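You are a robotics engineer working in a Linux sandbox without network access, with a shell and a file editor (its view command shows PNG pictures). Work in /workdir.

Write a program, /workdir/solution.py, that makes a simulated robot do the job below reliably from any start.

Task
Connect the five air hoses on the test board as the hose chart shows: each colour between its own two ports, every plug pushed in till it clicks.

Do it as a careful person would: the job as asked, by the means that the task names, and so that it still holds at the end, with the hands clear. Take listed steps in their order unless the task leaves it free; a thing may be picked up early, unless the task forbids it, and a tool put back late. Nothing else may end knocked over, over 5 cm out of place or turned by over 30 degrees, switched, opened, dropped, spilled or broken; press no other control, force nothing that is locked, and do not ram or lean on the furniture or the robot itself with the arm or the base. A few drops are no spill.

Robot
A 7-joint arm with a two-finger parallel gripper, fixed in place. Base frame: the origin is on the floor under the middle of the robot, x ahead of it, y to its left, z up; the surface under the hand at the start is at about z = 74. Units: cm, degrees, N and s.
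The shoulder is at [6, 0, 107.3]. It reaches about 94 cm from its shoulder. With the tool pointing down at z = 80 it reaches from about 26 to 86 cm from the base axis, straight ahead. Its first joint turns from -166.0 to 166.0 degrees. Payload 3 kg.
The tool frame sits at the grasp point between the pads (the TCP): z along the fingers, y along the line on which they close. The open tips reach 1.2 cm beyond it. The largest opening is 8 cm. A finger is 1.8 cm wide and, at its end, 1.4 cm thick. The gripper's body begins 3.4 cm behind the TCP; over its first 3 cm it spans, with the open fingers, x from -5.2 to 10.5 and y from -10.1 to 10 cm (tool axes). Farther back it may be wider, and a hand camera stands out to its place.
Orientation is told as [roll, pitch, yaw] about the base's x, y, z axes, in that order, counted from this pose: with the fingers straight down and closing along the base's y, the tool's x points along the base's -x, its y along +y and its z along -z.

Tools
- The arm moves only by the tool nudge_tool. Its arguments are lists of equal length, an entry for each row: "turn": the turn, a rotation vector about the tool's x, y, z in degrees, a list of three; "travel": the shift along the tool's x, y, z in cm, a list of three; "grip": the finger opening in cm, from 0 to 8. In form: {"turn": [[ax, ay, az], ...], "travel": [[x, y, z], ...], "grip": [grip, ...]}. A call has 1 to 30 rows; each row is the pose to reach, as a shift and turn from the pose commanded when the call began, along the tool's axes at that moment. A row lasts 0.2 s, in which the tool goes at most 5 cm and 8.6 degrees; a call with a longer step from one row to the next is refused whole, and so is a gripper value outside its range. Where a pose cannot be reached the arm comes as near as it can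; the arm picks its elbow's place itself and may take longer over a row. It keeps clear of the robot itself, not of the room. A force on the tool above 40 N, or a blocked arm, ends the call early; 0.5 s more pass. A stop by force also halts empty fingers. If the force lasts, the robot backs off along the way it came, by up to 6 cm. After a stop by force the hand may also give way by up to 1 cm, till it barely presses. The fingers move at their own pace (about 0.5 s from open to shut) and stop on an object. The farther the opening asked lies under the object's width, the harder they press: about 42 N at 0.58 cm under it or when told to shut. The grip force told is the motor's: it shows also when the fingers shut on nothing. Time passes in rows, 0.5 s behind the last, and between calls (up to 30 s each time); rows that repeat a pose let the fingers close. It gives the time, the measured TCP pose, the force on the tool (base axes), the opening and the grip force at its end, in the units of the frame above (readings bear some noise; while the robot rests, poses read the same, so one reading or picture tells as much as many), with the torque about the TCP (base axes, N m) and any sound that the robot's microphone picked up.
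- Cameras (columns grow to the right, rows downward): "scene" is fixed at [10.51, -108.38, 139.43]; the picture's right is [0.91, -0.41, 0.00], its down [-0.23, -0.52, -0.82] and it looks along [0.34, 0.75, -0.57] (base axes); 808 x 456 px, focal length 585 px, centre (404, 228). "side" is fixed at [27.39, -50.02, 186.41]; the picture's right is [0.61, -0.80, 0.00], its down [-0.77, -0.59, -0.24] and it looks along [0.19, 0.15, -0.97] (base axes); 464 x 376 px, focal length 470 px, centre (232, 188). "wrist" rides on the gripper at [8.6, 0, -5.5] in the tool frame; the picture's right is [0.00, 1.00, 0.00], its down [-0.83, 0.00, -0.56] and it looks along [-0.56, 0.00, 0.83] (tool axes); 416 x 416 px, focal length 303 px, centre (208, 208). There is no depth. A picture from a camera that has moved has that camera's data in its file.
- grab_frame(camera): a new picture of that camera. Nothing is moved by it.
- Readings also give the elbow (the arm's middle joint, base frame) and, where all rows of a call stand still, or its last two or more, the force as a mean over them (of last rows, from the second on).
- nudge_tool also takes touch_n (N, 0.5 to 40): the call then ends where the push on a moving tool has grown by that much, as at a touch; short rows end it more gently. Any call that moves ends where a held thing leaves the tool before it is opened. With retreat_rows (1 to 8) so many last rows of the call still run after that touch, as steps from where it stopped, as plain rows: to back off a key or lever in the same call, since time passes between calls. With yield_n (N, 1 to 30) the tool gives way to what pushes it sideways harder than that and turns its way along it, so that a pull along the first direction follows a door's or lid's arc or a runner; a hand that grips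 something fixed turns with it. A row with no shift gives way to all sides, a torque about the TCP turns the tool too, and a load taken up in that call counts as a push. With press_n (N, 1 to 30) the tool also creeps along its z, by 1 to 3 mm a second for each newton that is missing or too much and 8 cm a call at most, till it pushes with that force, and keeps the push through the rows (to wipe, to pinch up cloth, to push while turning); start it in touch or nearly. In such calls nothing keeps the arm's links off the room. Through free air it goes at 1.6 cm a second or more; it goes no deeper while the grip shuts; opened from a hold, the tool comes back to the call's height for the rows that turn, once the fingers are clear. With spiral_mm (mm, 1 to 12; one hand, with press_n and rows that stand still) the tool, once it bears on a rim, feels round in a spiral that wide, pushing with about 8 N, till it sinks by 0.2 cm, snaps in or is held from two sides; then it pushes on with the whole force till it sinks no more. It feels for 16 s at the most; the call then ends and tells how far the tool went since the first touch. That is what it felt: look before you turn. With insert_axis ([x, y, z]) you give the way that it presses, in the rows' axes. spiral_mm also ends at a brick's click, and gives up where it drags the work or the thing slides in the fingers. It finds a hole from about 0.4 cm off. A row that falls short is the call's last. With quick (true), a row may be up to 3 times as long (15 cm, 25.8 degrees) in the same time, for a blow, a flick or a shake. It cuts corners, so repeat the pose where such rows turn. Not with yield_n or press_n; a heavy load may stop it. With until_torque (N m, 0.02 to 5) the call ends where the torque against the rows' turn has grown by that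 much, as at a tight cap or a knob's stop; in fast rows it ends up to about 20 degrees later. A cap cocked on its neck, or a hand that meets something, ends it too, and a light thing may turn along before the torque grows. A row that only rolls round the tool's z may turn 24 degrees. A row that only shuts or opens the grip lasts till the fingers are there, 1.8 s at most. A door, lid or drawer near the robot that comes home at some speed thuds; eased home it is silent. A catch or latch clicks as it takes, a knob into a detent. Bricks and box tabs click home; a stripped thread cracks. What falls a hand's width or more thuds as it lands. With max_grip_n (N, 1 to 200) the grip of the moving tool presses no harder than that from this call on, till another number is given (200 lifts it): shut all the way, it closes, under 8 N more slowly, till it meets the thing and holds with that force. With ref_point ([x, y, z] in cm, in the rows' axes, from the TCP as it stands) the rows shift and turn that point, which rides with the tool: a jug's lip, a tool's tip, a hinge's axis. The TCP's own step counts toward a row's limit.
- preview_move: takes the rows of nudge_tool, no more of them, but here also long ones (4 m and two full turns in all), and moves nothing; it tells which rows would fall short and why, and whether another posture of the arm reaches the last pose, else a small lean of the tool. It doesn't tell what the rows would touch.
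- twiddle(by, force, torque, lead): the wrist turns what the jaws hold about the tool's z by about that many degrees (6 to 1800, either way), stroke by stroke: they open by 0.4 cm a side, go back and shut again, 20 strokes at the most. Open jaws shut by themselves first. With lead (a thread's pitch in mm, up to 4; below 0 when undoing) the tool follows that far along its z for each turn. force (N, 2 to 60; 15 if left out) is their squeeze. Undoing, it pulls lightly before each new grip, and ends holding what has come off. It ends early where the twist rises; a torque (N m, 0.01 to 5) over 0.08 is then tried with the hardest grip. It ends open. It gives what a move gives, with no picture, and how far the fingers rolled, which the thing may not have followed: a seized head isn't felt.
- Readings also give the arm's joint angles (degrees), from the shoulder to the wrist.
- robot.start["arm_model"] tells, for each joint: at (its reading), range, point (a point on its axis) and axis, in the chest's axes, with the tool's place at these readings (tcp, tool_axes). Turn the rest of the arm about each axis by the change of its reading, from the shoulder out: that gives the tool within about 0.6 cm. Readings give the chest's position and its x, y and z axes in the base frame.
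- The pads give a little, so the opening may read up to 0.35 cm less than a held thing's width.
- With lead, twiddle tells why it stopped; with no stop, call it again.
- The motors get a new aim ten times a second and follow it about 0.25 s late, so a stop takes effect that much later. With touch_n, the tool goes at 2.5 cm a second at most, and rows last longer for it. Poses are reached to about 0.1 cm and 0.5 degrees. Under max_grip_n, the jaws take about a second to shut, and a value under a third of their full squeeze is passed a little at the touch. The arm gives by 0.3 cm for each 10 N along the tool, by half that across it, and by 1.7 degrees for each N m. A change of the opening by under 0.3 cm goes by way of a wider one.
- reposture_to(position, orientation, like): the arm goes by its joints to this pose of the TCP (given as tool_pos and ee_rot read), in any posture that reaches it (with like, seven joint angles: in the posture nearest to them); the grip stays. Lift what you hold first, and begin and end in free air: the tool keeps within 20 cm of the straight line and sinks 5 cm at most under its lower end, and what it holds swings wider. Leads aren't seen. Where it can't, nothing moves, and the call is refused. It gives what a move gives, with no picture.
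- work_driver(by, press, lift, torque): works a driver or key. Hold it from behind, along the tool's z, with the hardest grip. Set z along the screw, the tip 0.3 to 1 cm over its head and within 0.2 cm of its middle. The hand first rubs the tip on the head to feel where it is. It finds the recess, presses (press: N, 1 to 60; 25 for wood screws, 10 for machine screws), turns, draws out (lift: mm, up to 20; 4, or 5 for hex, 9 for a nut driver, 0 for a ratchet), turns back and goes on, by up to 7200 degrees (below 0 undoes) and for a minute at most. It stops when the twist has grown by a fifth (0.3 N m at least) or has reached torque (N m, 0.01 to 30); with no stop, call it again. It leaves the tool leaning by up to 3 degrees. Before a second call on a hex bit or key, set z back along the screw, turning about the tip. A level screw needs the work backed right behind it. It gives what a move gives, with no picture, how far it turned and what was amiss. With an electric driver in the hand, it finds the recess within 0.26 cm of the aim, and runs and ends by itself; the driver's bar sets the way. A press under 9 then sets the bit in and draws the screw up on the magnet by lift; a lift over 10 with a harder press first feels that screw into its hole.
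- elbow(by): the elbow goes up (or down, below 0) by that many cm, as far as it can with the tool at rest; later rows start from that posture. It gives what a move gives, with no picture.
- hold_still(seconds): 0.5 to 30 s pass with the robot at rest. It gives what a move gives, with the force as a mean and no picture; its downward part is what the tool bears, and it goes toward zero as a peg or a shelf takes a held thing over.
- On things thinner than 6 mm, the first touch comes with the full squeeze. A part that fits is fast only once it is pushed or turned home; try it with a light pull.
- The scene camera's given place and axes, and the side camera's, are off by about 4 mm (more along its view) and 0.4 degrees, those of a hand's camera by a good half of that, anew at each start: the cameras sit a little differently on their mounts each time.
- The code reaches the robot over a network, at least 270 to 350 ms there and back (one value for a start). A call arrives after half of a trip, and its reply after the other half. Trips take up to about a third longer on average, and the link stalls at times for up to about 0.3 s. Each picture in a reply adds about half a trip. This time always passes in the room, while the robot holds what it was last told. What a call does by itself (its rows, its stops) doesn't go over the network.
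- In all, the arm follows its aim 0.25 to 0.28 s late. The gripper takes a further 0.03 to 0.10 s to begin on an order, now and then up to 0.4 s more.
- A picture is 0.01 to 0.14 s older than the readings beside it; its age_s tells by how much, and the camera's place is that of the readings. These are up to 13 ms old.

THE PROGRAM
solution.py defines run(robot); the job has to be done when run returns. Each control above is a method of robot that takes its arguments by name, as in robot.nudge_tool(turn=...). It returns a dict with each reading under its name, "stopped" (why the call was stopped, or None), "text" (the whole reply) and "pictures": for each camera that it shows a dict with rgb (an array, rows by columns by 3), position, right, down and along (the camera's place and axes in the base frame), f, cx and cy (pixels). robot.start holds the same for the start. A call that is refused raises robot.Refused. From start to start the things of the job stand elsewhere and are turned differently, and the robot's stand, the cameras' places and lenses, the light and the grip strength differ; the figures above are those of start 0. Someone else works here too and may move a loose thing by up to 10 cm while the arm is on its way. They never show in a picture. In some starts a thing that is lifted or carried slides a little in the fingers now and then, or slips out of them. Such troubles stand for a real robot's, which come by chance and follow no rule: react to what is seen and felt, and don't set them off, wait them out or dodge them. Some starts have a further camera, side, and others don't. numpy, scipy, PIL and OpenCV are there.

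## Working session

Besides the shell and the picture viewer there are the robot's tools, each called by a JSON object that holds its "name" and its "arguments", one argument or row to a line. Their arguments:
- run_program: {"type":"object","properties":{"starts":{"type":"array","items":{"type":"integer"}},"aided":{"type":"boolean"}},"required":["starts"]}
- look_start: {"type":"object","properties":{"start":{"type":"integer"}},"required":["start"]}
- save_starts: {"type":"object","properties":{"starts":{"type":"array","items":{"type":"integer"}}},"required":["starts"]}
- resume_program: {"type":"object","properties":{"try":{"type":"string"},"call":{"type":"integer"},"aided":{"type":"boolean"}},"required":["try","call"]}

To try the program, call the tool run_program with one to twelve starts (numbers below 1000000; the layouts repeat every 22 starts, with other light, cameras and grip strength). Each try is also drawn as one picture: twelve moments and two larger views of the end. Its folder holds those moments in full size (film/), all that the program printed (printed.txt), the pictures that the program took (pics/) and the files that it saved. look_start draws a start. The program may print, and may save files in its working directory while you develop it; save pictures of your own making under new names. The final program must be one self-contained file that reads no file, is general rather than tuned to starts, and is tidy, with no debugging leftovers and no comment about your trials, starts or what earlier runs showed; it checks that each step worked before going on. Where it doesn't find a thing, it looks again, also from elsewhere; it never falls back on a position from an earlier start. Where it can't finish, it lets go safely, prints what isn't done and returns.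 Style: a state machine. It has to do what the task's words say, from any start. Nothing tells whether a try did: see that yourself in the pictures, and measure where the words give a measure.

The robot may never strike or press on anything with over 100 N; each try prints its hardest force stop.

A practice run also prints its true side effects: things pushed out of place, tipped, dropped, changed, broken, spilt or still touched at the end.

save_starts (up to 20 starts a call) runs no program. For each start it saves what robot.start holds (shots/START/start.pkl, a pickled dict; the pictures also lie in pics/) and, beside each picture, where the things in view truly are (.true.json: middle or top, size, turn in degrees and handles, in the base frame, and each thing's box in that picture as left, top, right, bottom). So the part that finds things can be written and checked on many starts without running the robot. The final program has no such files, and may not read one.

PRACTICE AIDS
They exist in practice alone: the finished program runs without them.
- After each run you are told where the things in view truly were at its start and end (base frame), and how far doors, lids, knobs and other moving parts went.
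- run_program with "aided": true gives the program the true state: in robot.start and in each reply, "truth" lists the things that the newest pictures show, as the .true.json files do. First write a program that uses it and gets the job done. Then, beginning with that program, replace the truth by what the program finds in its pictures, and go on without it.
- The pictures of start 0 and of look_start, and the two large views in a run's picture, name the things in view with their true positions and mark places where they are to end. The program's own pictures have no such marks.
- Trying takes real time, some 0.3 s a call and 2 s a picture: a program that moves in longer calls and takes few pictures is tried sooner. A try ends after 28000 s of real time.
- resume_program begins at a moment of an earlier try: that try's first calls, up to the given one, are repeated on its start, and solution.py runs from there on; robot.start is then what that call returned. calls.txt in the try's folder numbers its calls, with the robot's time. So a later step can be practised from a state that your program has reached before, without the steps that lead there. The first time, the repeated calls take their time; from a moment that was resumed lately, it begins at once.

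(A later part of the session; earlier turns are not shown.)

```bash
cd /workdir/dev && cat p1_geometry.py p2_arm.py
```

```text
"""Connects the five air hoses of the test board as the hose chart shows.

Lengths are in cm and angles in degrees.  Once the board is found, everything
is told in the board's frame: its origin is on the table under the middle of
the plate, x points away from the robot and y toward the AIR manifold.
"""
from collections import Counter
from dataclasses import dataclass, replace
from itertools import product

import cv2
import numpy as np
from scipy import ndimage
from scipy.optimize import least_squares
from scipy.spatial.transform import Rotation

# ------------------------------------------------------------------ the job


@dataclass(frozen=True)
class Step:
    """One plug to be pushed in.

    The hand leans toward one of the given bearings at the port.  If the hose's other plug
    is still loose, it is laid down toward one of the trails, where it can be picked up.
    """
    colour: str
    port: str
    partner: str  # the port for the hose's other plug
    leans: tuple
    trails: tuple = ()


# The hose chart, in an order that leaves the hand room at every port.
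STEPS = [
    Step("yellow", "PUSHER IN", "PUSH B", (65, 55, 75, 40, 25), (-92, -99, -85, -78)),
    Step("green", "LIFT UP", "LIFT A", (70, 60, 80, 45, 30), (-92, -86, -97, -80)),
    Step("blue", "LIFT P", "AIR 2", (-95, -105, -85, -70), (25, 32, 18, 40, 10)),
    Step("blue", "AIR 2", "LIFT P", (20, 0, 45, 70, 90, -20)),
    Step("green", "LIFT A", "LIFT UP", (0, -10, 10, -25, -40)),
    Step("red", "PUSHER OUT", "PUSH A", (50, 40, 60, 25), (-65, -72, -58, -50)),
    Step("blue", "PUSH P", "AIR 1", (-55, -45, -65, -35), (50, 42, 58, 35, 65)),
    Step("blue", "AIR 1", "PUSH P", (20, 0, 45, 70, 90, -20)),
    Step("red", "PUSH A", "PUSHER OUT", (0, -10, 10, -25, -40)),
    Step("yellow", "PUSH B", "PUSHER IN", (0, -10, 10, -25)),
]
HOSE_COLOURS = ("blue", "green", "yellow", "red")
TABLE_Z = 74.0
PLATE = (10.0, 23.0, 0.6)  # half width, half length, height
PORTS = {  # middle of each port's top
    "AIR 1": (5.0, 18.5, 4.83), "AIR 2": (-4.5, 18.5, 4.83),
    "PUSH P": (5.0, 10.5, 5.23), "PUSH A": (5.0, 6.0, 5.23), "PUSH B": (5.0, 1.5, 5.23),
    "LIFT P": (-4.5, 10.5, 5.23), "LIFT A": (-4.5, 6.0, 5.23),
    "PUSHER OUT": (5.0, -8.3, 5.63), "PUSHER IN": (5.0, -15.7, 5.63),
    "LIFT UP": (-4.5, -9.3, 5.63),
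}
PORTS = {name: np.array(top) for name, top in PORTS.items()}
BLOCKS = [  # x from, x to, y from, y to, height
    (-7.5, 7.5, 17.0, 20.0, 3.3), (-0.7, 0.7, 20.0, 22.0, 2.6),
    (-5.8, -3.2, 1.4, 12.2, 3.8), (3.7, 6.3, -3.1, 12.2, 3.8),
    (-6.1, -2.9, -14.3, -7.7, 4.1), (-5.4, -3.6, -19.0, -14.3, 3.3),
    (3.4, 6.6, -17.3, -6.7, 4.1), (4.1, 5.9, -22.0, -17.3, 3.3),
]
BUTTONS = [(-4.5, 2.7, 4.1), (5.0, -1.8, 4.1)]
CHART_HEIGHT, CHART_SLOPE = 27.0, 2.3
LOOP_HEIGHT = 21.0  # of a connected hose
STUB_HEIGHT = 13.0  # up to here a hose stands stiffly over its port
PORT_RADIUS = 0.8

# A plug, along its axis from the middle of its coloured body.
BODY_HALF, BODY_RADIUS, TIP, FERRULE = 1.2, 0.72, 2.3, 2.1
HOSE_LENGTH, HOSE_RADIUS = 30.6, 0.25
LYING_HEIGHT = 0.65  # of a plug's middle over what it lies on
SEATED_HEIGHT = 1.27  # of a latched plug's middle over its port

UP = np.array([0.0, 0.0, 1.0])

# ----------------------------------------------------------------- geometry


def unit(vector):
    vector = np.asarray(vector, float)
    return vector / np.linalg.norm(vector)


def wrap(angle):
    return (angle + 180.0) % 360.0 - 180.0


def spin(axis, angle):
    """Rotation matrices about x, y or z (0, 1, 2) for one or many angles."""
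    angle = np.radians(angle)
    cos, sin = np.cos(angle), np.sin(angle)
    i, j = (axis + 1) % 3, (axis + 2) % 3
    matrix = np.zeros(np.shape(angle) + (3, 3))
    matrix[..., axis, axis] = 1.0
    matrix[..., i, i] = matrix[..., j, j] = cos
    matrix[..., j, i], matrix[..., i, j] = sin, -sin
    return matrix


def heading(yaw):
    return spin(2, yaw)[:, 0]


def at_height(place, height):
    return np.array([place[0], place[1], height], float)


def bearing(vector):
    return float(np.degrees(np.arctan2(vector[1], vector[0])))


@dataclass
class Pose:
    place: np.ndarray
    axes: np.ndarray  # as columns

    def __matmul__(self, other):
        return Pose(self.apply(other.place), self.axes @ other.axes)

    def apply(self, points):
        return np.asarray(points) @ self.axes.T + self.place

    def inverse(self):
        return Pose(-self.place @ self.axes, self.axes.T)

    def shifted(self, shift):
        return Pose(self.place + shift, self.axes)

    def step_to(self, other):
        """The shift and the rotation vector to another pose, in this pose's axes."""
        turn = Rotation.from_matrix(self.axes.T @ other.axes).as_rotvec(degrees=True)
        return (other.place - self.place) @ self.axes, turn

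    def stepped(self, shift, turn):
        return self @ Pose(shift, Rotation.from_rotvec(turn, degrees=True).as_matrix())

    def distance_to(self, other):
        return tuple(np.linalg.norm(part) for part in self.step_to(other))


def line(*poses):
    """Closely spaced poses along straight legs through the given ones."""
    path = [poses[0]]
    for start, end in zip(poses, poses[1:]):
        shift, turn = start.step_to(end)
        count = int(max(np.linalg.norm(shift) / 1.5, np.linalg.norm(turn) / 4)) + 1
        path += [start.stepped(shift * k / count, turn * k / count) for k in range(1, count + 1)]
    return path


def plug_pose(place, yaw, pitch, roll=0.0):
    """A plug's frame: x toward its tip, which dips by pitch; z toward the hand."""
    return Pose(np.array(place, float), spin(2, yaw) @ spin(1, pitch) @ spin(0, roll))


def plug_key(frame):
    """The x, y, z, yaw, pitch and roll of a plug's frame; an upright plug has no roll."""
    tip, side, back = frame.axes.T
    pitch = np.degrees(np.arcsin(np.clip(-tip[2], -1, 1)))
    if pitch > 85:
        return [*frame.place, bearing(back), pitch, 0.0]
    return [*frame.place, bearing(tip), pitch, np.degrees(np.arctan2(side[2], back[2]))]


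def grip_pose(slant, depth=0.96, along=-0.45, skew=0.0):
    """The tool in a plug's frame, with the fingers at slant to the plug's axis."""
    return Pose(np.array([along, 0.0, depth]), spin(1, 90.0 + slant) @ spin(2, 180.0 + skew))


CAMERA_IN_TOOL = Pose(np.array([8.6, 0.0, -5.5]), spin(1, -34.0) @ spin(2, 90.0))


def looking_pose(eye, target, yaw):
    """The tool's pose that puts its camera at eye, facing target, picture's top toward yaw."""
    along = unit(np.subtract(target, eye))
    right = unit(np.cross(along, heading(yaw)))
    camera = Pose(np.array(eye, float), np.column_stack([right, np.cross(along, right), along]))
    return camera @ CAMERA_IN_TOOL.inverse()


def looking_down(x, y, z, yaw):
    return looking_pose((x, y, z), (x, y, 0.0), yaw)


# --------------------------------------------------------------- kinematics


class Kinematics:
    """The seven-joint arm, in the base frame."""

    AXES = (2, 1, 2, 1, 2, 1, 2)
    LINKS = np.array([[0, 0, 0], [0, 0, 0], [0, 0, 31.6], [8.25, 0, 0],
                      [-8.25, 0, 38.4], [0, 0, 0], [-8.8, 0, 0]])
    HAND_LENGTH = 20.7

    def __init__(self, start):
        model = start["arm_model"]
        self.limits = np.array(model["range"], float)
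        self.limits[3] = 33.0, 168.0  # from nearly stretched to nearly meeting the base
        self.limits[5, 1] = 140.0  # farther, the hand meets the forearm
        self.shoulder = np.add(start["chest position"], model["point"][1])

    def margin(self, joints):
        return np.minimum(joints - self.limits[:, 0], self.limits[:, 1] - joints).min(-1)

    def chain(self, joints):
        """For rows of joint angles: the tool's places and axes, the joints' places and axes."""
        place, axes = np.tile(self.shoulder, (len(joints), 1)), np.eye(3)
        points, directions = [], []
        for axis, link, angle in zip(self.AXES, self.LINKS, joints.T):
            place = place + axes @ link
            axes = axes @ spin(axis, angle)
            points.append(place)
            directions.append(axes[..., axis])
        tool = place + axes[..., 2] * self.HAND_LENGTH
        return tool, axes, np.stack(points, 1), np.stack(directions, 1)

    def bulges(self, joints):
        """The middles of balls that cover the arm from the elbow to the wrist."""
        _, _, points, directions = self.chain(joints)
        elbow, wrist, roll = points[:, 3], points[:, 4], points[:, 6]
        hinge, forearm, side, hand = np.moveaxis(directions[:, 3:], 1, 0)
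        return np.stack([elbow + 5 * hinge, elbow - 5 * hinge, wrist - 22 * forearm,
                         wrist - 11 * forearm + 4 * side, wrist + side, wrist + 7.5 * side,
                         roll - 3 * hand, roll + 2 * hand], 1)

    def postures(self, pose):
        """Postures that reach a pose, solved for a range of angles of the last joint."""
        upper, fore = self.LINKS[2] + self.LINKS[3], self.LINKS[4]
        q7 = np.arange(self.limits[6, 0] + 2, self.limits[6, 1], 5.0)
        axes6 = pose.axes @ spin(2, -q7)
        reach = pose.place - axes6 @ (self.LINKS[6] + UP * self.HAND_LENGTH) - self.shoulder
        with np.errstate(invalid="ignore"):
            bend = np.arccos(((reach ** 2).sum(1) - upper @ upper - fore @ fore)
                             / (2 * np.linalg.norm(upper) * np.linalg.norm(fore)))
            q4 = np.degrees(bend + np.arctan2(upper[0], upper[2]) - np.arctan2(fore[0], fore[2]))
            in4 = spin(1, -q4) @ upper + fore
            in6 = np.einsum("nij,ni->nj", axes6, reach)
            roll = np.degrees(np.arcsin(-in6[:, 1] / in4[:, 0]))
        found = []
        for q5 in (roll, 180.0 - roll):
            q6 = np.degrees(np.arctan2(in4[:, 0] * np.cos(np.radians(q5)), in4[:, 2])
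                            - np.arctan2(in6[:, 0], in6[:, 2]))
            axes3 = axes6 @ spin(1, -q6) @ spin(2, -q5) @ spin(1, -q4)
            for sign in (1, -1):
                q1 = np.degrees(np.arctan2(sign * axes3[:, 1, 2], sign * axes3[:, 0, 2]))
                q2 = np.degrees(sign * np.arccos(np.clip(axes3[:, 2, 2], -1, 1)))
                q3 = np.degrees(np.arctan2(sign * axes3[:, 2, 1], -sign * axes3[:, 2, 0]))
                found.append(np.column_stack([q1, q2, q3, q4, wrap(q5), wrap(q6), q7]))
        found = np.vstack(found)
        found = found[np.isfinite(found).all(1)]
        return found[self.margin(found) > 1]

    def track(self, joints, path):
        """The postures that the arm's controller goes through along a path, for rows of
        starting postures, and for each the least room that its joints have on the way."""
        history, room = [], self.margin(joints)
        for pose in path:
            before = joints
            for _ in range(2):
                place, axes, points, directions = self.chain(joints)
                turn = Rotation.from_matrix(pose.axes @ axes.swapaxes(1, 2)).as_rotvec()
                error = np.hstack([(pose.place - place) / 50, turn])
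                rates = np.concatenate([np.cross(directions, place[:, None] - points) / 50,
                                        directions], 2)
                weights = np.linalg.solve(rates.swapaxes(1, 2) @ rates + 1e-4 * np.eye(6),
                                          error[..., None])
                joints = joints + np.degrees(rates @ weights)[..., 0]
            haste = abs(joints - before).max(1)
            room = np.minimum.reduce([room, self.margin(joints), 2 * (25 - haste),
                                      30 - 1000 * abs(error).max(1)])
            history.append(joints)
        return np.array(history), room


# ---------------------------------------------------------------- the robot

FINGERS_DOWN = np.diag([-1.0, 1.0, -1.0])


class Setback(Exception):
    """A step did not work out; the state machine decides how to go on."""


@dataclass
class View:
    """A picture with the pose of its camera (x right, y down, z along the view)."""
    rgb: np.ndarray
    camera: Pose
    focal: float
    middle: np.ndarray

    @classmethod
    def of(cls, picture):
        axes = np.column_stack([picture["right"], picture["down"], picture["along"]])
        camera = Pose(np.array(picture["position"], float), Rotation.from_matrix(axes).as_matrix())
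        return cls(np.asarray(picture["rgb"]), camera, picture["f"],
                   np.array([picture["cx"], picture["cy"]]) - 0.5)

    def project(self, points):
        seen = self.camera.inverse().apply(points)
        return seen[..., :2] / np.maximum(seen[..., 2:], 1e-3) * self.focal + self.middle

    def sample(self, image, points, outside=0):
        """What an image of this view holds at a two-dimensional array of points."""
        pixels = np.clip(self.project(points), -9, 9999).astype(np.float32)
        return cv2.remap(image, pixels[..., 0], pixels[..., 1], cv2.INTER_LINEAR,
                         borderValue=[outside] * 3)

    def ray(self, pixel):
        return self.camera.axes @ np.append((pixel - self.middle) / self.focal, 1.0)

    def on_level(self, pixel, height):
        ray = self.ray(pixel)
        return self.camera.place + ray * (height - self.camera.place[2]) / ray[2]


class Arm:
    """Moves the tool through poses of the board's frame and keeps the last readings."""

    def __init__(self, robot):
        self.robot = robot
        self.reply = robot.start
        self.kinematics = Kinematics(robot.start)
        self.board = Pose(np.zeros(3), np.eye(3))  # in the base frame
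        self.mount = Pose(np.zeros(3), np.eye(3))  # the hand camera, seen from its given pose
        self.opening = float(np.clip(self.reply["gripper_width"], 0, 8))
        self.aim = self.pose
        self.pops = 0

    def set_board(self, board):
        self.aim = board.inverse() @ self.board @ self.aim
        self.board = board

    @property
    def pose(self):
        axes = Rotation.from_euler("xyz", self.reply["ee_rot"], degrees=True).as_matrix()
        return self.board.inverse() @ Pose(np.array(self.reply["tool_pos"]), axes @ FINGERS_DOWN)

    @property
    def joints(self):
        return np.array(self.reply["joint angles"])

    @property
    def width(self):
        return self.reply["gripper_width"]

    @property
    def force(self):
        return np.array(self.reply.get("mean force", self.reply["ft_force"])) @ self.board.axes

    def heard(self, sound):
        return any(row.startswith("heard") and sound in row
                   for row in self.reply["text"].splitlines())

    def look(self, camera="wrist"):
        view = View.of(self.robot.grab_frame(camera=camera)["pictures"][camera])
        pose = self.board.inverse() @ view.camera
        return replace(view, camera=pose @ self.mount if camera == "wrist" else pose)

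    def rows(self, poses, opening=None, **options):
        """One call of nudge_tool; tells whether it ran to its end."""
        if opening is not None:
            self.opening = opening
        steps = [self.aim.step_to(pose) for pose in poses]
        self.reply = self.robot.nudge_tool(
            turn=[turn.tolist() for _, turn in steps], travel=[shift.tolist() for shift, _ in steps],
            grip=[self.opening] * len(poses), **options)
        self.pops += self.heard("pop")
        off, askew = self.pose.distance_to(poses[-1])
        done = not self.reply["stopped"] and off < 1.8 and askew < 4.0
        deflected = done and "press_n" not in options and np.linalg.norm(self.force) > 2.5
        self.aim = poses[-1] if deflected else self.pose
        return done

    def follow(self, path, speed=4.2, opening=None, rest=0, **options):
        """Goes along closely spaced poses at speed (cm a row), easing in and out."""
        path = line(self.aim, path[0]) + path[1:]
        rate = min(7.5, 2.5 * speed)
        legs = [max(far / speed, turn / rate, 1e-6) for far, turn in
                (a.distance_to(b) for a, b in zip(path, path[1:]))]
        marks = np.concatenate([[0], np.cumsum(legs)])
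        paces = np.ones(int(marks[-1]) + 2)
        paces[[0, -1]] = 0.5
        poses = []
        for at in np.interp(np.cumsum(paces) / paces.sum() * marks[-1], marks, range(len(path))):
            k = min(int(at), len(path) - 2)
            shift, turn = path[k].step_to(path[k + 1])
            poses.append(path[k].stepped(shift * (at - k), turn * (at - k)))
        poses += [path[-1]] * rest
        return all(self.rows(poses[first:first + 30], opening, **options)
                   for first in range(0, len(poses) - 1, 29))

    def go(self, path, speed=4.2, **options):
        """As follow, for a way that has to be free."""
        if not self.follow(path if isinstance(path, list) else [path], speed, **options):
            raise Setback("the arm stopped short: %s" % (self.reply["stopped"] or "out of reach"))

    def set_opening(self, opening):
        self.rows([self.aim] * 3, opening)

    def reposture(self, joints, splits=2):
        """Swings to a posture, in parts if need be; tells whether it got there."""
        (place,), (axes,), _, _ = self.kinematics.chain(joints[None])
        angles = Rotation.from_matrix(axes @ FINGERS_DOWN).as_euler("xyz", degrees=True)
        try:
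            self.reply = self.robot.reposture_to(
                position=place.tolist(), orientation=angles.tolist(), like=joints.tolist())
        except self.robot.Refused:
            return splits > 0 and all(self.reposture(part, splits - 1)
                                      for part in ((self.joints + joints) / 2, joints))
        self.pops += self.heard("pop")
        self.aim = self.pose
        if self.reply["stopped"]:
            raise Setback("the arm stopped short: %s" % self.reply["stopped"])
        return True
```

```bash
cd /workdir/dev && cat p3_board.py p4_plugs.py
```

```text
# -------------------------------------------------------- finding the board


def level_grid(xs, ys, height):
    """Points of a level plane; rows go with y and columns with x."""
    x, y = np.meshgrid(xs, ys)
    return np.stack([x, y, np.full(x.shape, float(height))], -1)


def ramp(value, zero, one):
    return np.clip((value - zero) / (one - zero), 0.0, 1.0)


def sight_board(view):
    """The board's rough pose in the view's frame, and a score: a white plate, gold at one end."""
    reach = np.arange(-95.0, 96.0)
    image = cv2.GaussianBlur(view.rgb, (0, 0), 1.2)
    low, high = (view.sample(image, level_grid(reach, reach, TABLE_Z + rise)).astype(np.float32)
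                 for rise in (0.6, 3.2))
    grey = low.mean(2)
    table = ramp((low[..., 2] - low[..., 0]) / (grey + 10), 0.05, 0.2) * (grey > 30) * (grey < 190)
    plate = (ramp(grey, 120, 170) * (1 - table) - table).astype(np.float32)
    gold = (ramp((high[..., 0] - high[..., 2]) / (high.mean(2) + 10), 0.4, 0.7)
            * (high[..., 1] > 0.55 * high[..., 0])).astype(np.float32)
    around = level_grid(np.arange(-32, 33), np.arange(-32, 33), 0)
    best, board = -np.inf, None
    for yaw in range(0, 360, 3):
        x, y, _ = np.moveaxis(around @ spin(2, yaw), -1, 0)
        edge = np.maximum(abs(x) - PLATE[0], abs(y) - PLATE[1])
        inside, outside, manifold = (
            (part / part.sum()).astype(np.float32) for part in
            ((edge < 0) & (edge > -2.5), (edge > 0) & (edge < 2.5),
             (abs(x + 0.5) < 7) & (abs(y - 18.5) < 1.6)))
        score = cv2.filter2D(plate, -1, (inside - outside) / 2) + cv2.filter2D(gold, -1, manifold)
        row, column = np.unravel_index(score.argmax(), score.shape)
        if score[row, column] > best:
            best = score[row, column]
            board = Pose(np.array([reach[column], reach[row], TABLE_Z]), spin(2, yaw))
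    return board, best


def port_likeness(view, top, reach, cell):
    """How much each spot around top looks like a port: a dark disc in a pale ring."""
    rim = int(0.6 / cell)
    offsets = np.arange(-int(reach / cell) - rim, int(reach / cell) + rim + 1) * cell
    grey = cv2.cvtColor(view.rgb, cv2.COLOR_RGB2GRAY).astype(np.float32)
    patch = view.sample(grey, level_grid(offsets, offsets, 0) + top, outside=128)
    radius = np.hypot(*np.mgrid[-rim:rim + 1, -rim:rim + 1]) * cell
    disc, ring = ramp(radius, 0.38, 0.28), ramp(abs(radius - 0.52), 0.12, 0.06)
    disc, ring = (np.float32(part / part.sum()) for part in (disc, ring))
    contrast = cv2.filter2D(patch, -1, ring - disc)
    spread = np.sqrt(np.maximum(
        cv2.filter2D(patch ** 2, -1, ring) - cv2.filter2D(patch, -1, ring) ** 2, 0))
    return ramp(contrast - spread, 0, 255)[rim:-rim, rim:-rim], offsets[rim:-rim]


def place_board(views):
    """The board's pose in the views' frame, to a few mm, from its pattern of ports."""
    cell, maps = 0.1, []
    for top in PORTS.values():
        found = [port_likeness(view, top, 8.0, cell)[0] for view in views]
        maps.append(sum(cv2.dilate(np.minimum(one, 0.3), np.ones((5, 5))) for one in found))
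    best, board, half, middle = -1.0, None, 50, len(maps[0]) // 2
    for yaw in np.arange(-8, 8.1, 0.5):
        score = 0
        for top, likeness in zip(PORTS.values(), maps):
            x, y = middle + np.round((spin(2, yaw) @ top - top)[:2] / cell).astype(int)
            score = score + likeness[y - half:y + half + 1, x - half:x + half + 1]
        score = cv2.GaussianBlur(score, (0, 0), 1.5)
        if score.max() > best:
            best = score.max()
            y, x = (np.array(np.unravel_index(score.argmax(), score.shape)) - half) * cell
            board = Pose(np.array([x, y, 0.0]), spin(2, yaw))
    return board


def calibrate(views):
    """Fits the board's pose and the hand camera's seat on its mount to the ports seen.

    Returns both as corrections, with the number of sightings that agree with them.
    """
    rough = place_board(views)

    def unpack(values):
        board = rough @ Pose(values[:3], spin(2, values[3]))
        return board, Pose(np.zeros(3), np.eye(3)).stepped(values[4:7], values[7:])

    def corrected(values):
        board, mount = unpack(values)
        return [replace(view, camera=board.inverse() @ view.camera @ mount) for view in views]

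    def misses(values):
        now = corrected(values)
        pixels = [now[k].project(top) - pixel for k, top, pixel in sightings]
        return np.concatenate(pixels + [values[2:3] * 10, values[4:7], values[7:]])

    values, sightings = np.zeros(10), []
    for reach in (0.7, 0.4, 0.25):
        sightings = []
        for k, view in enumerate(corrected(values)):
            for top in PORTS.values():
                likeness, offsets = port_likeness(view, top, reach, 0.02)
                y, x = np.unravel_index(likeness.argmax(), likeness.shape)
                if likeness[y, x] > 0.12 and 0 < min(x, y) and max(x, y) < len(offsets) - 1:
                    sightings.append((k, top, view.project(top + [offsets[x], offsets[y], 0])))
        if len(sightings) < 8:
            return (*unpack(values), 0)
        values = least_squares(misses, values, loss="cauchy", f_scale=0.5).x
    errors = np.linalg.norm(misses(values)[:2 * len(sightings)].reshape(-1, 2), axis=1)
    return (*unpack(values), int((errors < 0.8).sum()))


def plate_white(views):
    """The colour in which the camera shows the white plate."""
    spots = level_grid([-1.8, -1.2, 8.0, 9.0], np.arange(-20, 15, 1.0), PLATE[2])
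    colours = np.vstack([view.sample(view.rgb, spots).reshape(-1, 3) for view in views])
    colours = colours[(colours.min(1) > 110) & (colours.max(1) < 252)]
    colours = colours[colours[:, 2] < 1.25 * colours[:, 0]]
    return np.median(colours, 0) if len(colours) else np.full(3, 200.0)


# -------------------------------------------------------- finding the plugs


def colour_maps(view, white):
    """For each pixel, how much it looks like each hose colour, and like the table."""
    red, green, blue = np.moveaxis(view.rgb / white, -1, 0).astype(np.float32)

    def over(one, other):
        return (one - other) / (one + other + 0.04)

    table = ((over(blue, red) > 0.07) & (over(blue, red) < 0.26) & (over(blue, green) > 0.01)
             & (green > 0.22) & (green < 0.95))
    return {
        "blue": ramp(over(blue, red), 0.24, 0.42) * ramp(over(blue, green), 0.0, 0.08),
        "green": ramp(over(green, blue), 0.0, 0.16) * ramp(over(green, red), 0.06, 0.18),
        "red": ramp(over(red, green), 0.15, 0.33),
        "yellow": (ramp(over(green, blue), 0.1, 0.34) * ramp(over(green, red), 0.12, 0.04)
                   * ramp(over(red, green), 0.24, 0.16)),
        "black": np.float32(np.maximum(red, np.maximum(green, blue)) < 0.4),
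        "table": cv2.morphologyEx(np.float32(table), cv2.MORPH_OPEN, np.ones((5, 5))),
    }


def box_corners(xs, ys, zs):
    return np.array([(x, y, z) for x in xs for y in ys for z in zs], float)


def finger_corners(opening):
    """The corners of the two fingers, in the tool's frame."""
    half = opening / 2
    return [np.vstack([box_corners((-0.9, 0.9), (side * half, side * (half + 1.4)), (1.2,)),
                       box_corners((-1.1, 1.1), (side * half, side * (half + 2.7)), (-3.4,))])
            for side in (1, -1)]


class Sighting:
    """A hand-camera picture, sorted by colour, with the part that the fingers leave open."""

    def __init__(self, view, white, opening):
        self.view = view
        self.maps = colour_maps(view, white)
        self.open = np.ones(view.rgb.shape[:2], np.float32)
        for corners in finger_corners(opening):
            self.hide(replace(view, camera=CAMERA_IN_TOOL).project(corners), 9)
        x0, x1, y0, y1, height = BLOCKS[0]
        manifold = box_corners((x0, x1), (y0, y1), (PLATE[2], height))
        if (view.camera.inverse().apply(manifold)[:, 2] > 1).all():
            self.maps["yellow"] *= 1 - self.outline(view.project(manifold), 5)

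    def outline(self, pixels, border):
        mask = np.zeros(self.view.rgb.shape[:2], np.uint8)
        hull = cv2.convexHull(np.round(np.clip(pixels, -9999, 9999)).astype(np.int32))
        cv2.fillConvexPoly(mask, hull, 1)
        cv2.polylines(mask, [hull], True, 1, 2 * border)
        return mask

    def hide(self, pixels, border):
        self.open *= 1 - self.outline(pixels, border)

    def at(self, image, points):
        """Smoothly interpolated values of an image at points of any shape."""
        pixels = self.view.project(points)
        return ndimage.map_coordinates(image, [pixels[..., 1], pixels[..., 0]], order=1)


@dataclass
class Plug:
    """A plug, or a piece of its hose; the yaw points toward the plug's tip."""
    colour: str
    place: np.ndarray
    yaw: float
    pitch: float
    swell: float = 0.0  # by so many pixels its colour spreads past its outline
    match: float = 0.0
    lead: float = 0.0  # for a piece of hose, how far it is from the plug

    @property
    def axis(self):
        return plug_pose(self.place, self.yaw, self.pitch).axes[:, 0]

    def __str__(self):
        return "%s %s at %s" % (self.colour, "hose" if self.lead else "plug", self.place.round(1))


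STENCIL_ALONG, STENCIL_ACROSS = (grid.ravel() for grid in np.meshgrid(
    np.arange(-3.6, 3.61, 0.1), np.arange(-1.1, 1.11, 0.1)))


def stencil(plug, sighting):
    """Points across a plug as a camera sees it, and the colour that it should show there."""
    along, across = STENCIL_ALONG, abs(STENCIL_ACROSS)
    ray = plug.place - sighting.view.camera.place
    pixel = np.linalg.norm(ray) / sighting.view.focal
    soft = 0.06 + 0.9 * pixel
    lean = np.clip(unit(ray) @ plug.axis, -0.9, 0.9)
    bulge = abs(lean) / np.sqrt(1 - lean ** 2)
    points = (plug.place + np.outer(along, plug.axis)
              + np.outer(STENCIL_ACROSS, unit(np.cross(plug.axis, ray))))

    def inside(radius, start, end):
        cap = bulge * np.sqrt(np.maximum(radius ** 2 - across ** 2, 0))
        depth = np.minimum(radius - across, np.minimum(along - start, end - along) + cap)
        return ramp(depth + plug.swell * pixel, -soft, soft)

    if lean > 0:
        metal = inside(0.38, -FERRULE, -BODY_HALF)
    else:
        metal = inside(0.3, BODY_HALF, TIP)
    body = inside(BODY_RADIUS, -BODY_HALF, BODY_HALF) * (1 - metal)
    return points, np.maximum(body, inside(HOSE_RADIUS, -9.0, -FERRULE))


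def stencil_weights(plug, sightings):
    """How far each stencil point counts in each sighting that shows the plug."""
    weights = []
    for sighting in sightings:
        weight = sighting.at(sighting.open, stencil(plug, sighting)[0])
        if weight[abs(STENCIL_ALONG) < BODY_HALF].mean() > 0.6:
            weights.append((sighting, weight * np.where(abs(STENCIL_ALONG) > 2.8, 0.7, 1.0)))
    return weights


def stencil_misses(plug, weights):
    misses = []
    for sighting, weight in weights:
        points, expected = stencil(plug, sighting)
        misses.append(weight * (sighting.at(sighting.maps[plug.colour], points) - expected))
    return np.concatenate(misses)


def rate_plug(plug, sightings):
    """1 where the pictures show just this plug, about 0 where they show none."""
    weights = stencil_weights(plug, sightings)
    if not weights:
        return 0.0
    blank = sum(((weight * stencil(plug, sighting)[1]) ** 2).sum() for sighting, weight in weights)
    return float(1 - (stencil_misses(plug, weights) ** 2).sum() / blank)


def fit_plug(plug, sightings, doubts):
    """Moves a plug to where it suits the pictures; doubts(plug) tells what else speaks against a pose."""
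    weights = stencil_weights(plug, sightings)
    if not weights:
        return replace(plug, match=0.0)

    def moved(values):
        change = values - 1
        return replace(plug, place=plug.place + change[:3], yaw=plug.yaw + 30 * change[3],
                       pitch=plug.pitch + 30 * change[4], swell=plug.swell + 5 * change[5])

    def misses(values):
        guess = moved(values)
        return np.concatenate([stencil_misses(guess, weights), doubts(guess), [guess.swell]])

    best = moved(least_squares(misses, np.ones(6), diff_step=0.01, max_nfev=15, xtol=2e-3).x)
    return replace(best, yaw=wrap(best.yaw), match=rate_plug(best, sightings))


def resting_height(plug):
    """The height of the middle of a plug that touches the table or the plate."""
    sin, cos = abs(np.sin(np.radians(plug.pitch))), np.cos(np.radians(plug.pitch))
    on_plate = abs(plug.place[0]) < PLATE[0] and abs(plug.place[1]) < PLATE[1]
    return on_plate * PLATE[2] + max(LYING_HEIGHT * cos + BODY_HALF * sin,
                                     0.3 * cos + TIP * sin)


def resting_doubts(plug):
    gap = plug.place[2] - resting_height(plug)
    return np.array([1.5 * np.arctan(gap / 0.3) + 5 * min(gap, 0),
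                     np.arctan(plug.pitch / 10) + min(plug.pitch, 0) / 5])


def settled(plug):
    """A measured plug, laid flat if it nearly lies flat."""
    flat = resting_height(replace(plug, pitch=0))
    if plug.place[2] < flat + 0.15 and plug.pitch < 7:
        return replace(plug, pitch=0.0, place=at_height(plug.place, flat))
    return replace(plug, place=at_height(plug.place, max(plug.place[2], resting_height(plug))))


def standing_plug(step, sightings):
    """The upright plug over a step's port that best suits the sightings."""
    top = PORTS[step.port]

    def doubts(plug):
        return np.append(30 * (plug.place - top)[:2], plug.pitch - 90)

    return fit_plug(Plug(step.colour, top + UP * SEATED_HEIGHT, 0, 90), sightings, doubts)


def blobs(sighting, colour):
    """The middles of patches of a colour that are as wide as a plug's body."""
    view = sighting.view
    mask = cv2.morphologyEx((sighting.maps[colour] > 0.4).astype(np.uint8), cv2.MORPH_CLOSE,
                            np.ones((2, 2), np.uint8))
    depth = cv2.distanceTransform(mask, cv2.DIST_L2, cv2.DIST_MASK_PRECISE)
    room = cv2.distanceTransform(np.pad(sighting.open, 1).astype(np.uint8), cv2.DIST_L2, 3)
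    pixels_per_cm = view.focal / (view.camera.place[2] - LYING_HEIGHT)
    labels, count = ndimage.label(depth > 0.3 + 0.36 * pixels_per_cm)
    for label in range(1, count + 1):
        pixels = np.argwhere(labels == label)[:, ::-1].astype(float)
        column, row = pixels.mean(0).astype(int)
        if 0.3 < len(pixels) / pixels_per_cm ** 2 < 5 and room[row, column] > pixels_per_cm:
            yield pixels.mean(0)


def plug_along_ray(sighting, pixel, colour, sightings):
    """The loose plug that best explains a patch of colour in one of the sightings."""
    def on_ray(height, yaw, pitch):
        return Plug(colour, sighting.view.on_level(pixel, height), yaw, pitch)

    fits = []
    for _ in range(2):
        yaw = max(range(0, 360, 12), key=lambda yaw: rate_plug(on_ray(0.8, yaw, 0), [sighting]))
        for turn in (0, 180):
            guesses = [on_ray(height, yaw + turn, pitch) for height, pitch in (
                (0.65, 0), (1.1, 20), (1.7, 30), (2.4, 50), (3.2, 10), (4.5, 0), (6.0, 10))]
            guess = max(guesses, key=lambda plug: rate_plug(plug, sightings) - plug.place[2] / 50)
            fits.append(fit_plug(guess, sightings, resting_doubts))
        best = max(fits, key=lambda plug: plug.match)
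        if not 0.3 < best.match < 0.9:
            break
        pixel = sighting.view.project(best.place)
    return best


def find_plugs(sightings, colour, wanted=lambda place: True):
    """The loose plugs of a colour that the sightings show, best match first."""
    fits = []
    for sighting in sightings:
        eye = sighting.view.camera.place
        for pixel in blobs(sighting, colour):
            ray = unit(sighting.view.ray(pixel))
            known = any(np.linalg.norm(np.cross(plug.place - eye, ray)) < 0.7 and plug.match > 0.88
                        for plug in fits)
            if ray[2] < -0.4 and not known and wanted(sighting.view.on_level(pixel, LYING_HEIGHT)):
                fits.append(plug_along_ray(sighting, pixel, colour, sightings))
    found = []
    for plug in sorted(fits, key=lambda plug: -plug.match):
        if plug.match > 0.6 and wanted(plug.place) and all(
                np.linalg.norm(plug.place - other.place) > 1.1 for other in found):
            found.append(plug)
    return found
```

```bash
cd /workdir/dev && cat p5_room.py
```

```text
# ------------------------------------------------- what the hand must not hit

ARM_RADIUS = 6.2


def box_points(xs, ys, zs, spacing=1.0):
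    """Points all over the faces of a box."""
    marks = [np.linspace(low, high, int(np.ceil((high - low) / spacing)) + 1)
             for low, high in (xs, ys, zs)]
    points = box_corners(*marks)
    return points[((points == points.min(0)) | (points == points.max(0))).any(1)]


def hand_points():
    """Points on the hand and the wrist, without the fingers, in the tool's frame."""
    camera = Pose(np.array([9.5, 0.0, -6.8]), CAMERA_IN_TOOL.axes)
    barrel = [radius * heading(angle) + UP * z for angle in range(0, 360, 20)
              for radius, z in ((4.5, -10.5), (4.5, -13), (5, -16), (5.5, -20), (5.5, -26))]
    return np.vstack([
        box_points((-2.1, 2.1), (-10.1, 10.1), (-9.0, -3.4), 1.1),
        box_points((-3.2, 3.2), (-5.0, 5.0), (-10.0, -5.5), 1.3),
        box_points((-5.2, -2.1), (-2.5, 2.5), (-9.0, -4.6), 1.3),
        box_points((3.2, 8.5), (-0.6, 0.6), (-10.5, -7.5), 1.2),
        camera.apply(box_points(*[(-1.2, 1.2)] * 3, 0.8)),
        box_points((-2.5, 2.5), (-8.8, 8.8), (-13.5, -11.0), 2.5), barrel])


def finger_points(opening):
    """Points on the fingers, in the tool's frame."""
    points = box_points((-0.9, 0.9), (0.0, 1.4), (-3.4, 1.2), 0.6)
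    points[:, 1] = opening / 2 + points[:, 1] * (1 + ramp(points[:, 2], -0.9, -3.4))
    return np.vstack([points, points * [1, -1, 1]])


class Room:
    """Maps of the table top: how high things stand, and where hoses lie."""

    CELL = 0.25
    XS, YS = np.arange(-32, 64, CELL), np.arange(-68, 68, CELL)
    GROUND = level_grid(XS, YS, 0.2)
    HAND = hand_points()

    def __init__(self):
        x, y = self.GROUND[..., 0], self.GROUND[..., 1]
        self.board = PLATE[2] * self.within(-PLATE[0], PLATE[0], -PLATE[1], PLATE[1], 0.15)
        for *sides, height in BLOCKS:
            self.board = np.maximum(self.board, height * self.within(*sides, 0.5))
        for top in PORTS.values():
            self.board = np.maximum(self.board, top[2] * self.around(top, PORT_RADIUS + 0.1))
        for top in BUTTONS:
            self.board = np.maximum(self.board, (top[2] + 0.3) * self.around(top, 1.2))
        self.beyond = (x > 22) | (abs(y) > 58)
        self.bare = np.zeros(x.shape, bool)  # where the table has been seen
        self.covered = np.zeros(x.shape, bool)  # where only something else has
        self.tall = np.zeros(x.shape, bool)
        self.ceiling = np.full(x.shape, CHART_HEIGHT)  # of the tall things
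        self.supply = np.zeros(x.shape, bool)  # the black supply hose
        self.hoses = {colour: np.zeros(x.shape, bool) for colour in HOSE_COLOURS}
        self.set_standing([])

    def within(self, x0, x1, y0, y1, border=0.0):
        return np.outer((self.YS >= y0 - border) & (self.YS <= y1 + border),
                        (self.XS >= x0 - border) & (self.XS <= x1 + border))

    def around(self, place, radius):
        return np.hypot(self.XS - place[0], self.YS[:, None] - place[1]) <= radius

    def widened(self, cells, border):
        return cv2.distanceTransform(np.uint8(~cells), cv2.DIST_L2, 5) * self.CELL <= border

    def at(self, grid, points):
        cells = np.rint((np.asarray(points)[..., :2] - [self.XS[0], self.YS[0]]) / self.CELL)
        cells = np.clip(cells.astype(int), 0, [len(self.XS) - 1, len(self.YS) - 1])
        return grid[cells[..., 1], cells[..., 0]]

    def set_standing(self, ports):
        """Takes in which ports hold a plug, and works out the heights that go with that."""
        self.standing = list(ports)
        self.heights = np.maximum(self.board, self.ceiling * self.widened(self.tall, 1.0))
        self.heights = np.maximum(self.heights, 0.8 * self.supply)
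        hoses, loops = np.zeros((2,) + self.board.shape)
        for step in STEPS:
            if step.port in ports:
                top, other = PORTS[step.port], PORTS[step.partner]
                ferrule = top[2] + SEATED_HEIGHT + FERRULE + 0.3
                self.heights = np.maximum(self.heights, ferrule * self.around(top, 1.3))
                hoses = np.maximum(hoses, STUB_HEIGHT * self.around(top, 2.0))
                loops = np.maximum(loops, LOOP_HEIGHT * self.around(top, 12.0))
                if step.partner in ports:
                    arch = self.around(0.7 * top + 0.3 * other, 3.5)
                    hoses = np.maximum(hoses, (STUB_HEIGHT + 2) * arch)
        self.arm_floor = self.ball_floor(np.maximum(self.heights, hoses), ARM_RADIUS)
        self.travel_heights = np.maximum(self.ball_floor(self.heights, 4.0), loops + 3)

    def ball_floor(self, heights, radius):
        """How low the middle of a ball can sink at each place."""
        cells = round(1 / self.CELL)
        coarse = ndimage.maximum_filter(heights, cells)[cells // 2::cells, cells // 2::cells]
        squares = (np.mgrid[-8:9, -8:9] ** 2).sum(0)
        ball = np.sqrt(np.maximum(radius ** 2 - squares, 0))
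        return np.kron(ndimage.grey_dilation(coarse, footprint=ball > 0, structure=ball),
                       np.ones((cells, cells)))

    def bulky(self, cells):
        """The cells that belong to patches wider than hoses."""
        return self.widened(~self.widened(~cells, 1.6), 2.4) & cells

    def take_in(self, sightings):
        """Marks the chart and other tall things: there, no sighting shows the table."""
        bare, covered = np.zeros_like(self.bare), np.zeros_like(self.bare)
        for sighting in sightings:
            seen = sighting.view.sample(sighting.open, self.GROUND) > 0.9
            table = sighting.view.sample(sighting.maps["table"], self.GROUND) > 0.5
            bare |= seen & table
            covered |= self.bulky(seen & ~table)
        self.bare = bare | (self.bare & ~covered)
        self.covered = (self.covered | covered) & ~self.bare
        self.supply |= ~self.bare & self.within(-6, 22, 22, 56) & np.logical_or.reduce(
            [sighting.view.sample(sighting.maps["black"] * sighting.open, self.GROUND) > 0.5
             for sighting in sightings])
        self.tall = (self.bulky(~self.bare) & self.beyond
                     | self.bulky(self.covered) & ~self.within(-32, 22, -48, 48)
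                     & self.within(-12, 64, -68, 68))
        labels, count = ndimage.label(self.bulky(self.covered & self.within(22, 64, -48, 48)))
        if count:
            self.mark_chart(labels == np.bincount(labels[labels > 0]).argmax())
        self.set_standing(self.standing)

    def mark_chart(self, cells):
        """Marks the chart, whose face leans back from the long edge that is nearest the board."""
        hull = cv2.convexHull(np.argwhere(cells)[:, ::-1].astype(np.int32))
        chart = cv2.fillConvexPoly(np.zeros(cells.shape, np.uint8), hull, 1) > 0
        self.tall |= chart
        edge = self.GROUND[cells & self.widened(~cells, 0.3)]

        def edge_length(yaw):
            depths = edge @ heading(yaw)
            return (depths < depths.min() + 0.8).sum() * self.CELL

        yaw = max(range(-35, 36), key=edge_length)
        depth = self.GROUND @ heading(yaw) - (edge @ heading(yaw)).min()
        sloped = self.widened(chart, 2.0) & (edge_length(yaw) > 25)
        self.ceiling = np.where(sloped, np.clip(CHART_SLOPE * (depth + 1), 0, CHART_HEIGHT),
                                CHART_HEIGHT)

    def blank_out(self, sighting):
        """Hides the seated plugs in a sighting, and the tall things: the chart shows hoses too."""
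        view, (height, width) = sighting.view, sighting.open.shape
        pixels = level_grid(np.arange(width) - view.middle[0], np.arange(height) - view.middle[1],
                            view.focal)
        rays = pixels / view.focal @ view.camera.axes.T
        ground = view.camera.place + rays * view.camera.place[2] / np.maximum(-rays[..., 2:], 0.05)
        sighting.open *= self.at(self.widened(~self.tall, 1.0), ground)
        for port in self.standing:
            plug = PORTS[port] + box_corners((-0.7, 0.7), (-0.7, 0.7), (0.0, 2.6))
            if (view.camera.inverse().apply(plug)[:, 2] > 1).all():
                sighting.hide(view.project(plug), 2)

    def note_hoses(self, sightings):
        """Marks where hoses lie, as far as the sightings show the table top."""
        for colour in HOSE_COLOURS:
            shown, seen = np.zeros((2,) + self.bare.shape)
            for sighting in sightings:
                visible = sighting.view.sample(sighting.open, self.GROUND) > 0.9
                shown += visible & (sighting.view.sample(sighting.maps[colour], self.GROUND) > 0.3)
                seen += visible
            self.hoses[colour] = np.where(seen > 0, shown > 0.55 * seen, self.hoses[colour])

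    def hose_near(self, guess):
        """The piece of hose that lies about as guessed, or None."""
        points = self.GROUND[self.hoses[guess.colour] & self.around(guess.place, 1.9)]
        if len(points) < 10:
            return None
        middle = points.mean(0)
        _, spread, axes = np.linalg.svd((points - middle) / np.sqrt(len(points)), False)
        along = axes[0] * np.sign(axes[0] @ guess.axis)
        if spread[0] < 0.6 or spread[1] > 0.3 or along @ guess.axis < 0.75:
            return None
        place = middle + along * ((guess.place - middle) @ along)
        return replace(guess, place=at_height(place, HOSE_RADIUS), yaw=bearing(along), pitch=0.0)

    def trace(self, plug):
        """The pieces of hose that lie on the table behind a plug."""
        pieces, last = [], plug
        for lead in np.arange(4.0, HOSE_LENGTH + 1, 1.5):
            gap = lead - last.lead
            guess = replace(last, place=last.place - gap * heading(last.yaw), pitch=0.0, lead=lead)
            piece = self.hose_near(guess) if gap < 7.5 else None
            if piece:
                pieces.append(piece)
                last = piece
        return pieces

    def clearance(self, path, opening, heights=None):
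        """The least height of the hand and of its fingers over anything, along a path."""
        heights = self.heights if heights is None else heights
        gaps = []
        for points, spare in ((self.HAND, 0.4), (finger_points(opening), 0.0)):
            points = np.array([pose.apply(points) for pose in path])
            gaps.append((points[..., 2] - self.at(heights, points)).min() - spare)
        return min(gaps)

    def clutter(self, plug, others):
        """Heights of the loose plugs, and of the hoses, around a plug or a piece of hose."""
        offset = self.GROUND - plug.place
        own = ((abs(offset @ heading(plug.yaw + 90)) < 1.15)
               & (abs(offset @ heading(plug.yaw)) < 4.5))
        hoses = self.supply.copy()
        for colour, cells in self.hoses.items():
            hoses |= cells & ~own if colour == plug.colour else cells
        plugs = np.zeros(own.shape, bool)
        for other in others:
            if np.linalg.norm(other.place - plug.place) > 1.1:
                for along in (-0.7, 0.0, 0.7):
                    plugs |= self.around(other.place + along * other.axis, 0.85)
        return 1.3 * plugs, 2 * HOSE_RADIUS * hoses

    def arm_clearance(self, bulges):
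        """The least height of the arm over anything, from the balls that cover it."""
        return (bulges[..., 2] - self.at(self.arm_floor, bulges)).min(-1)
```

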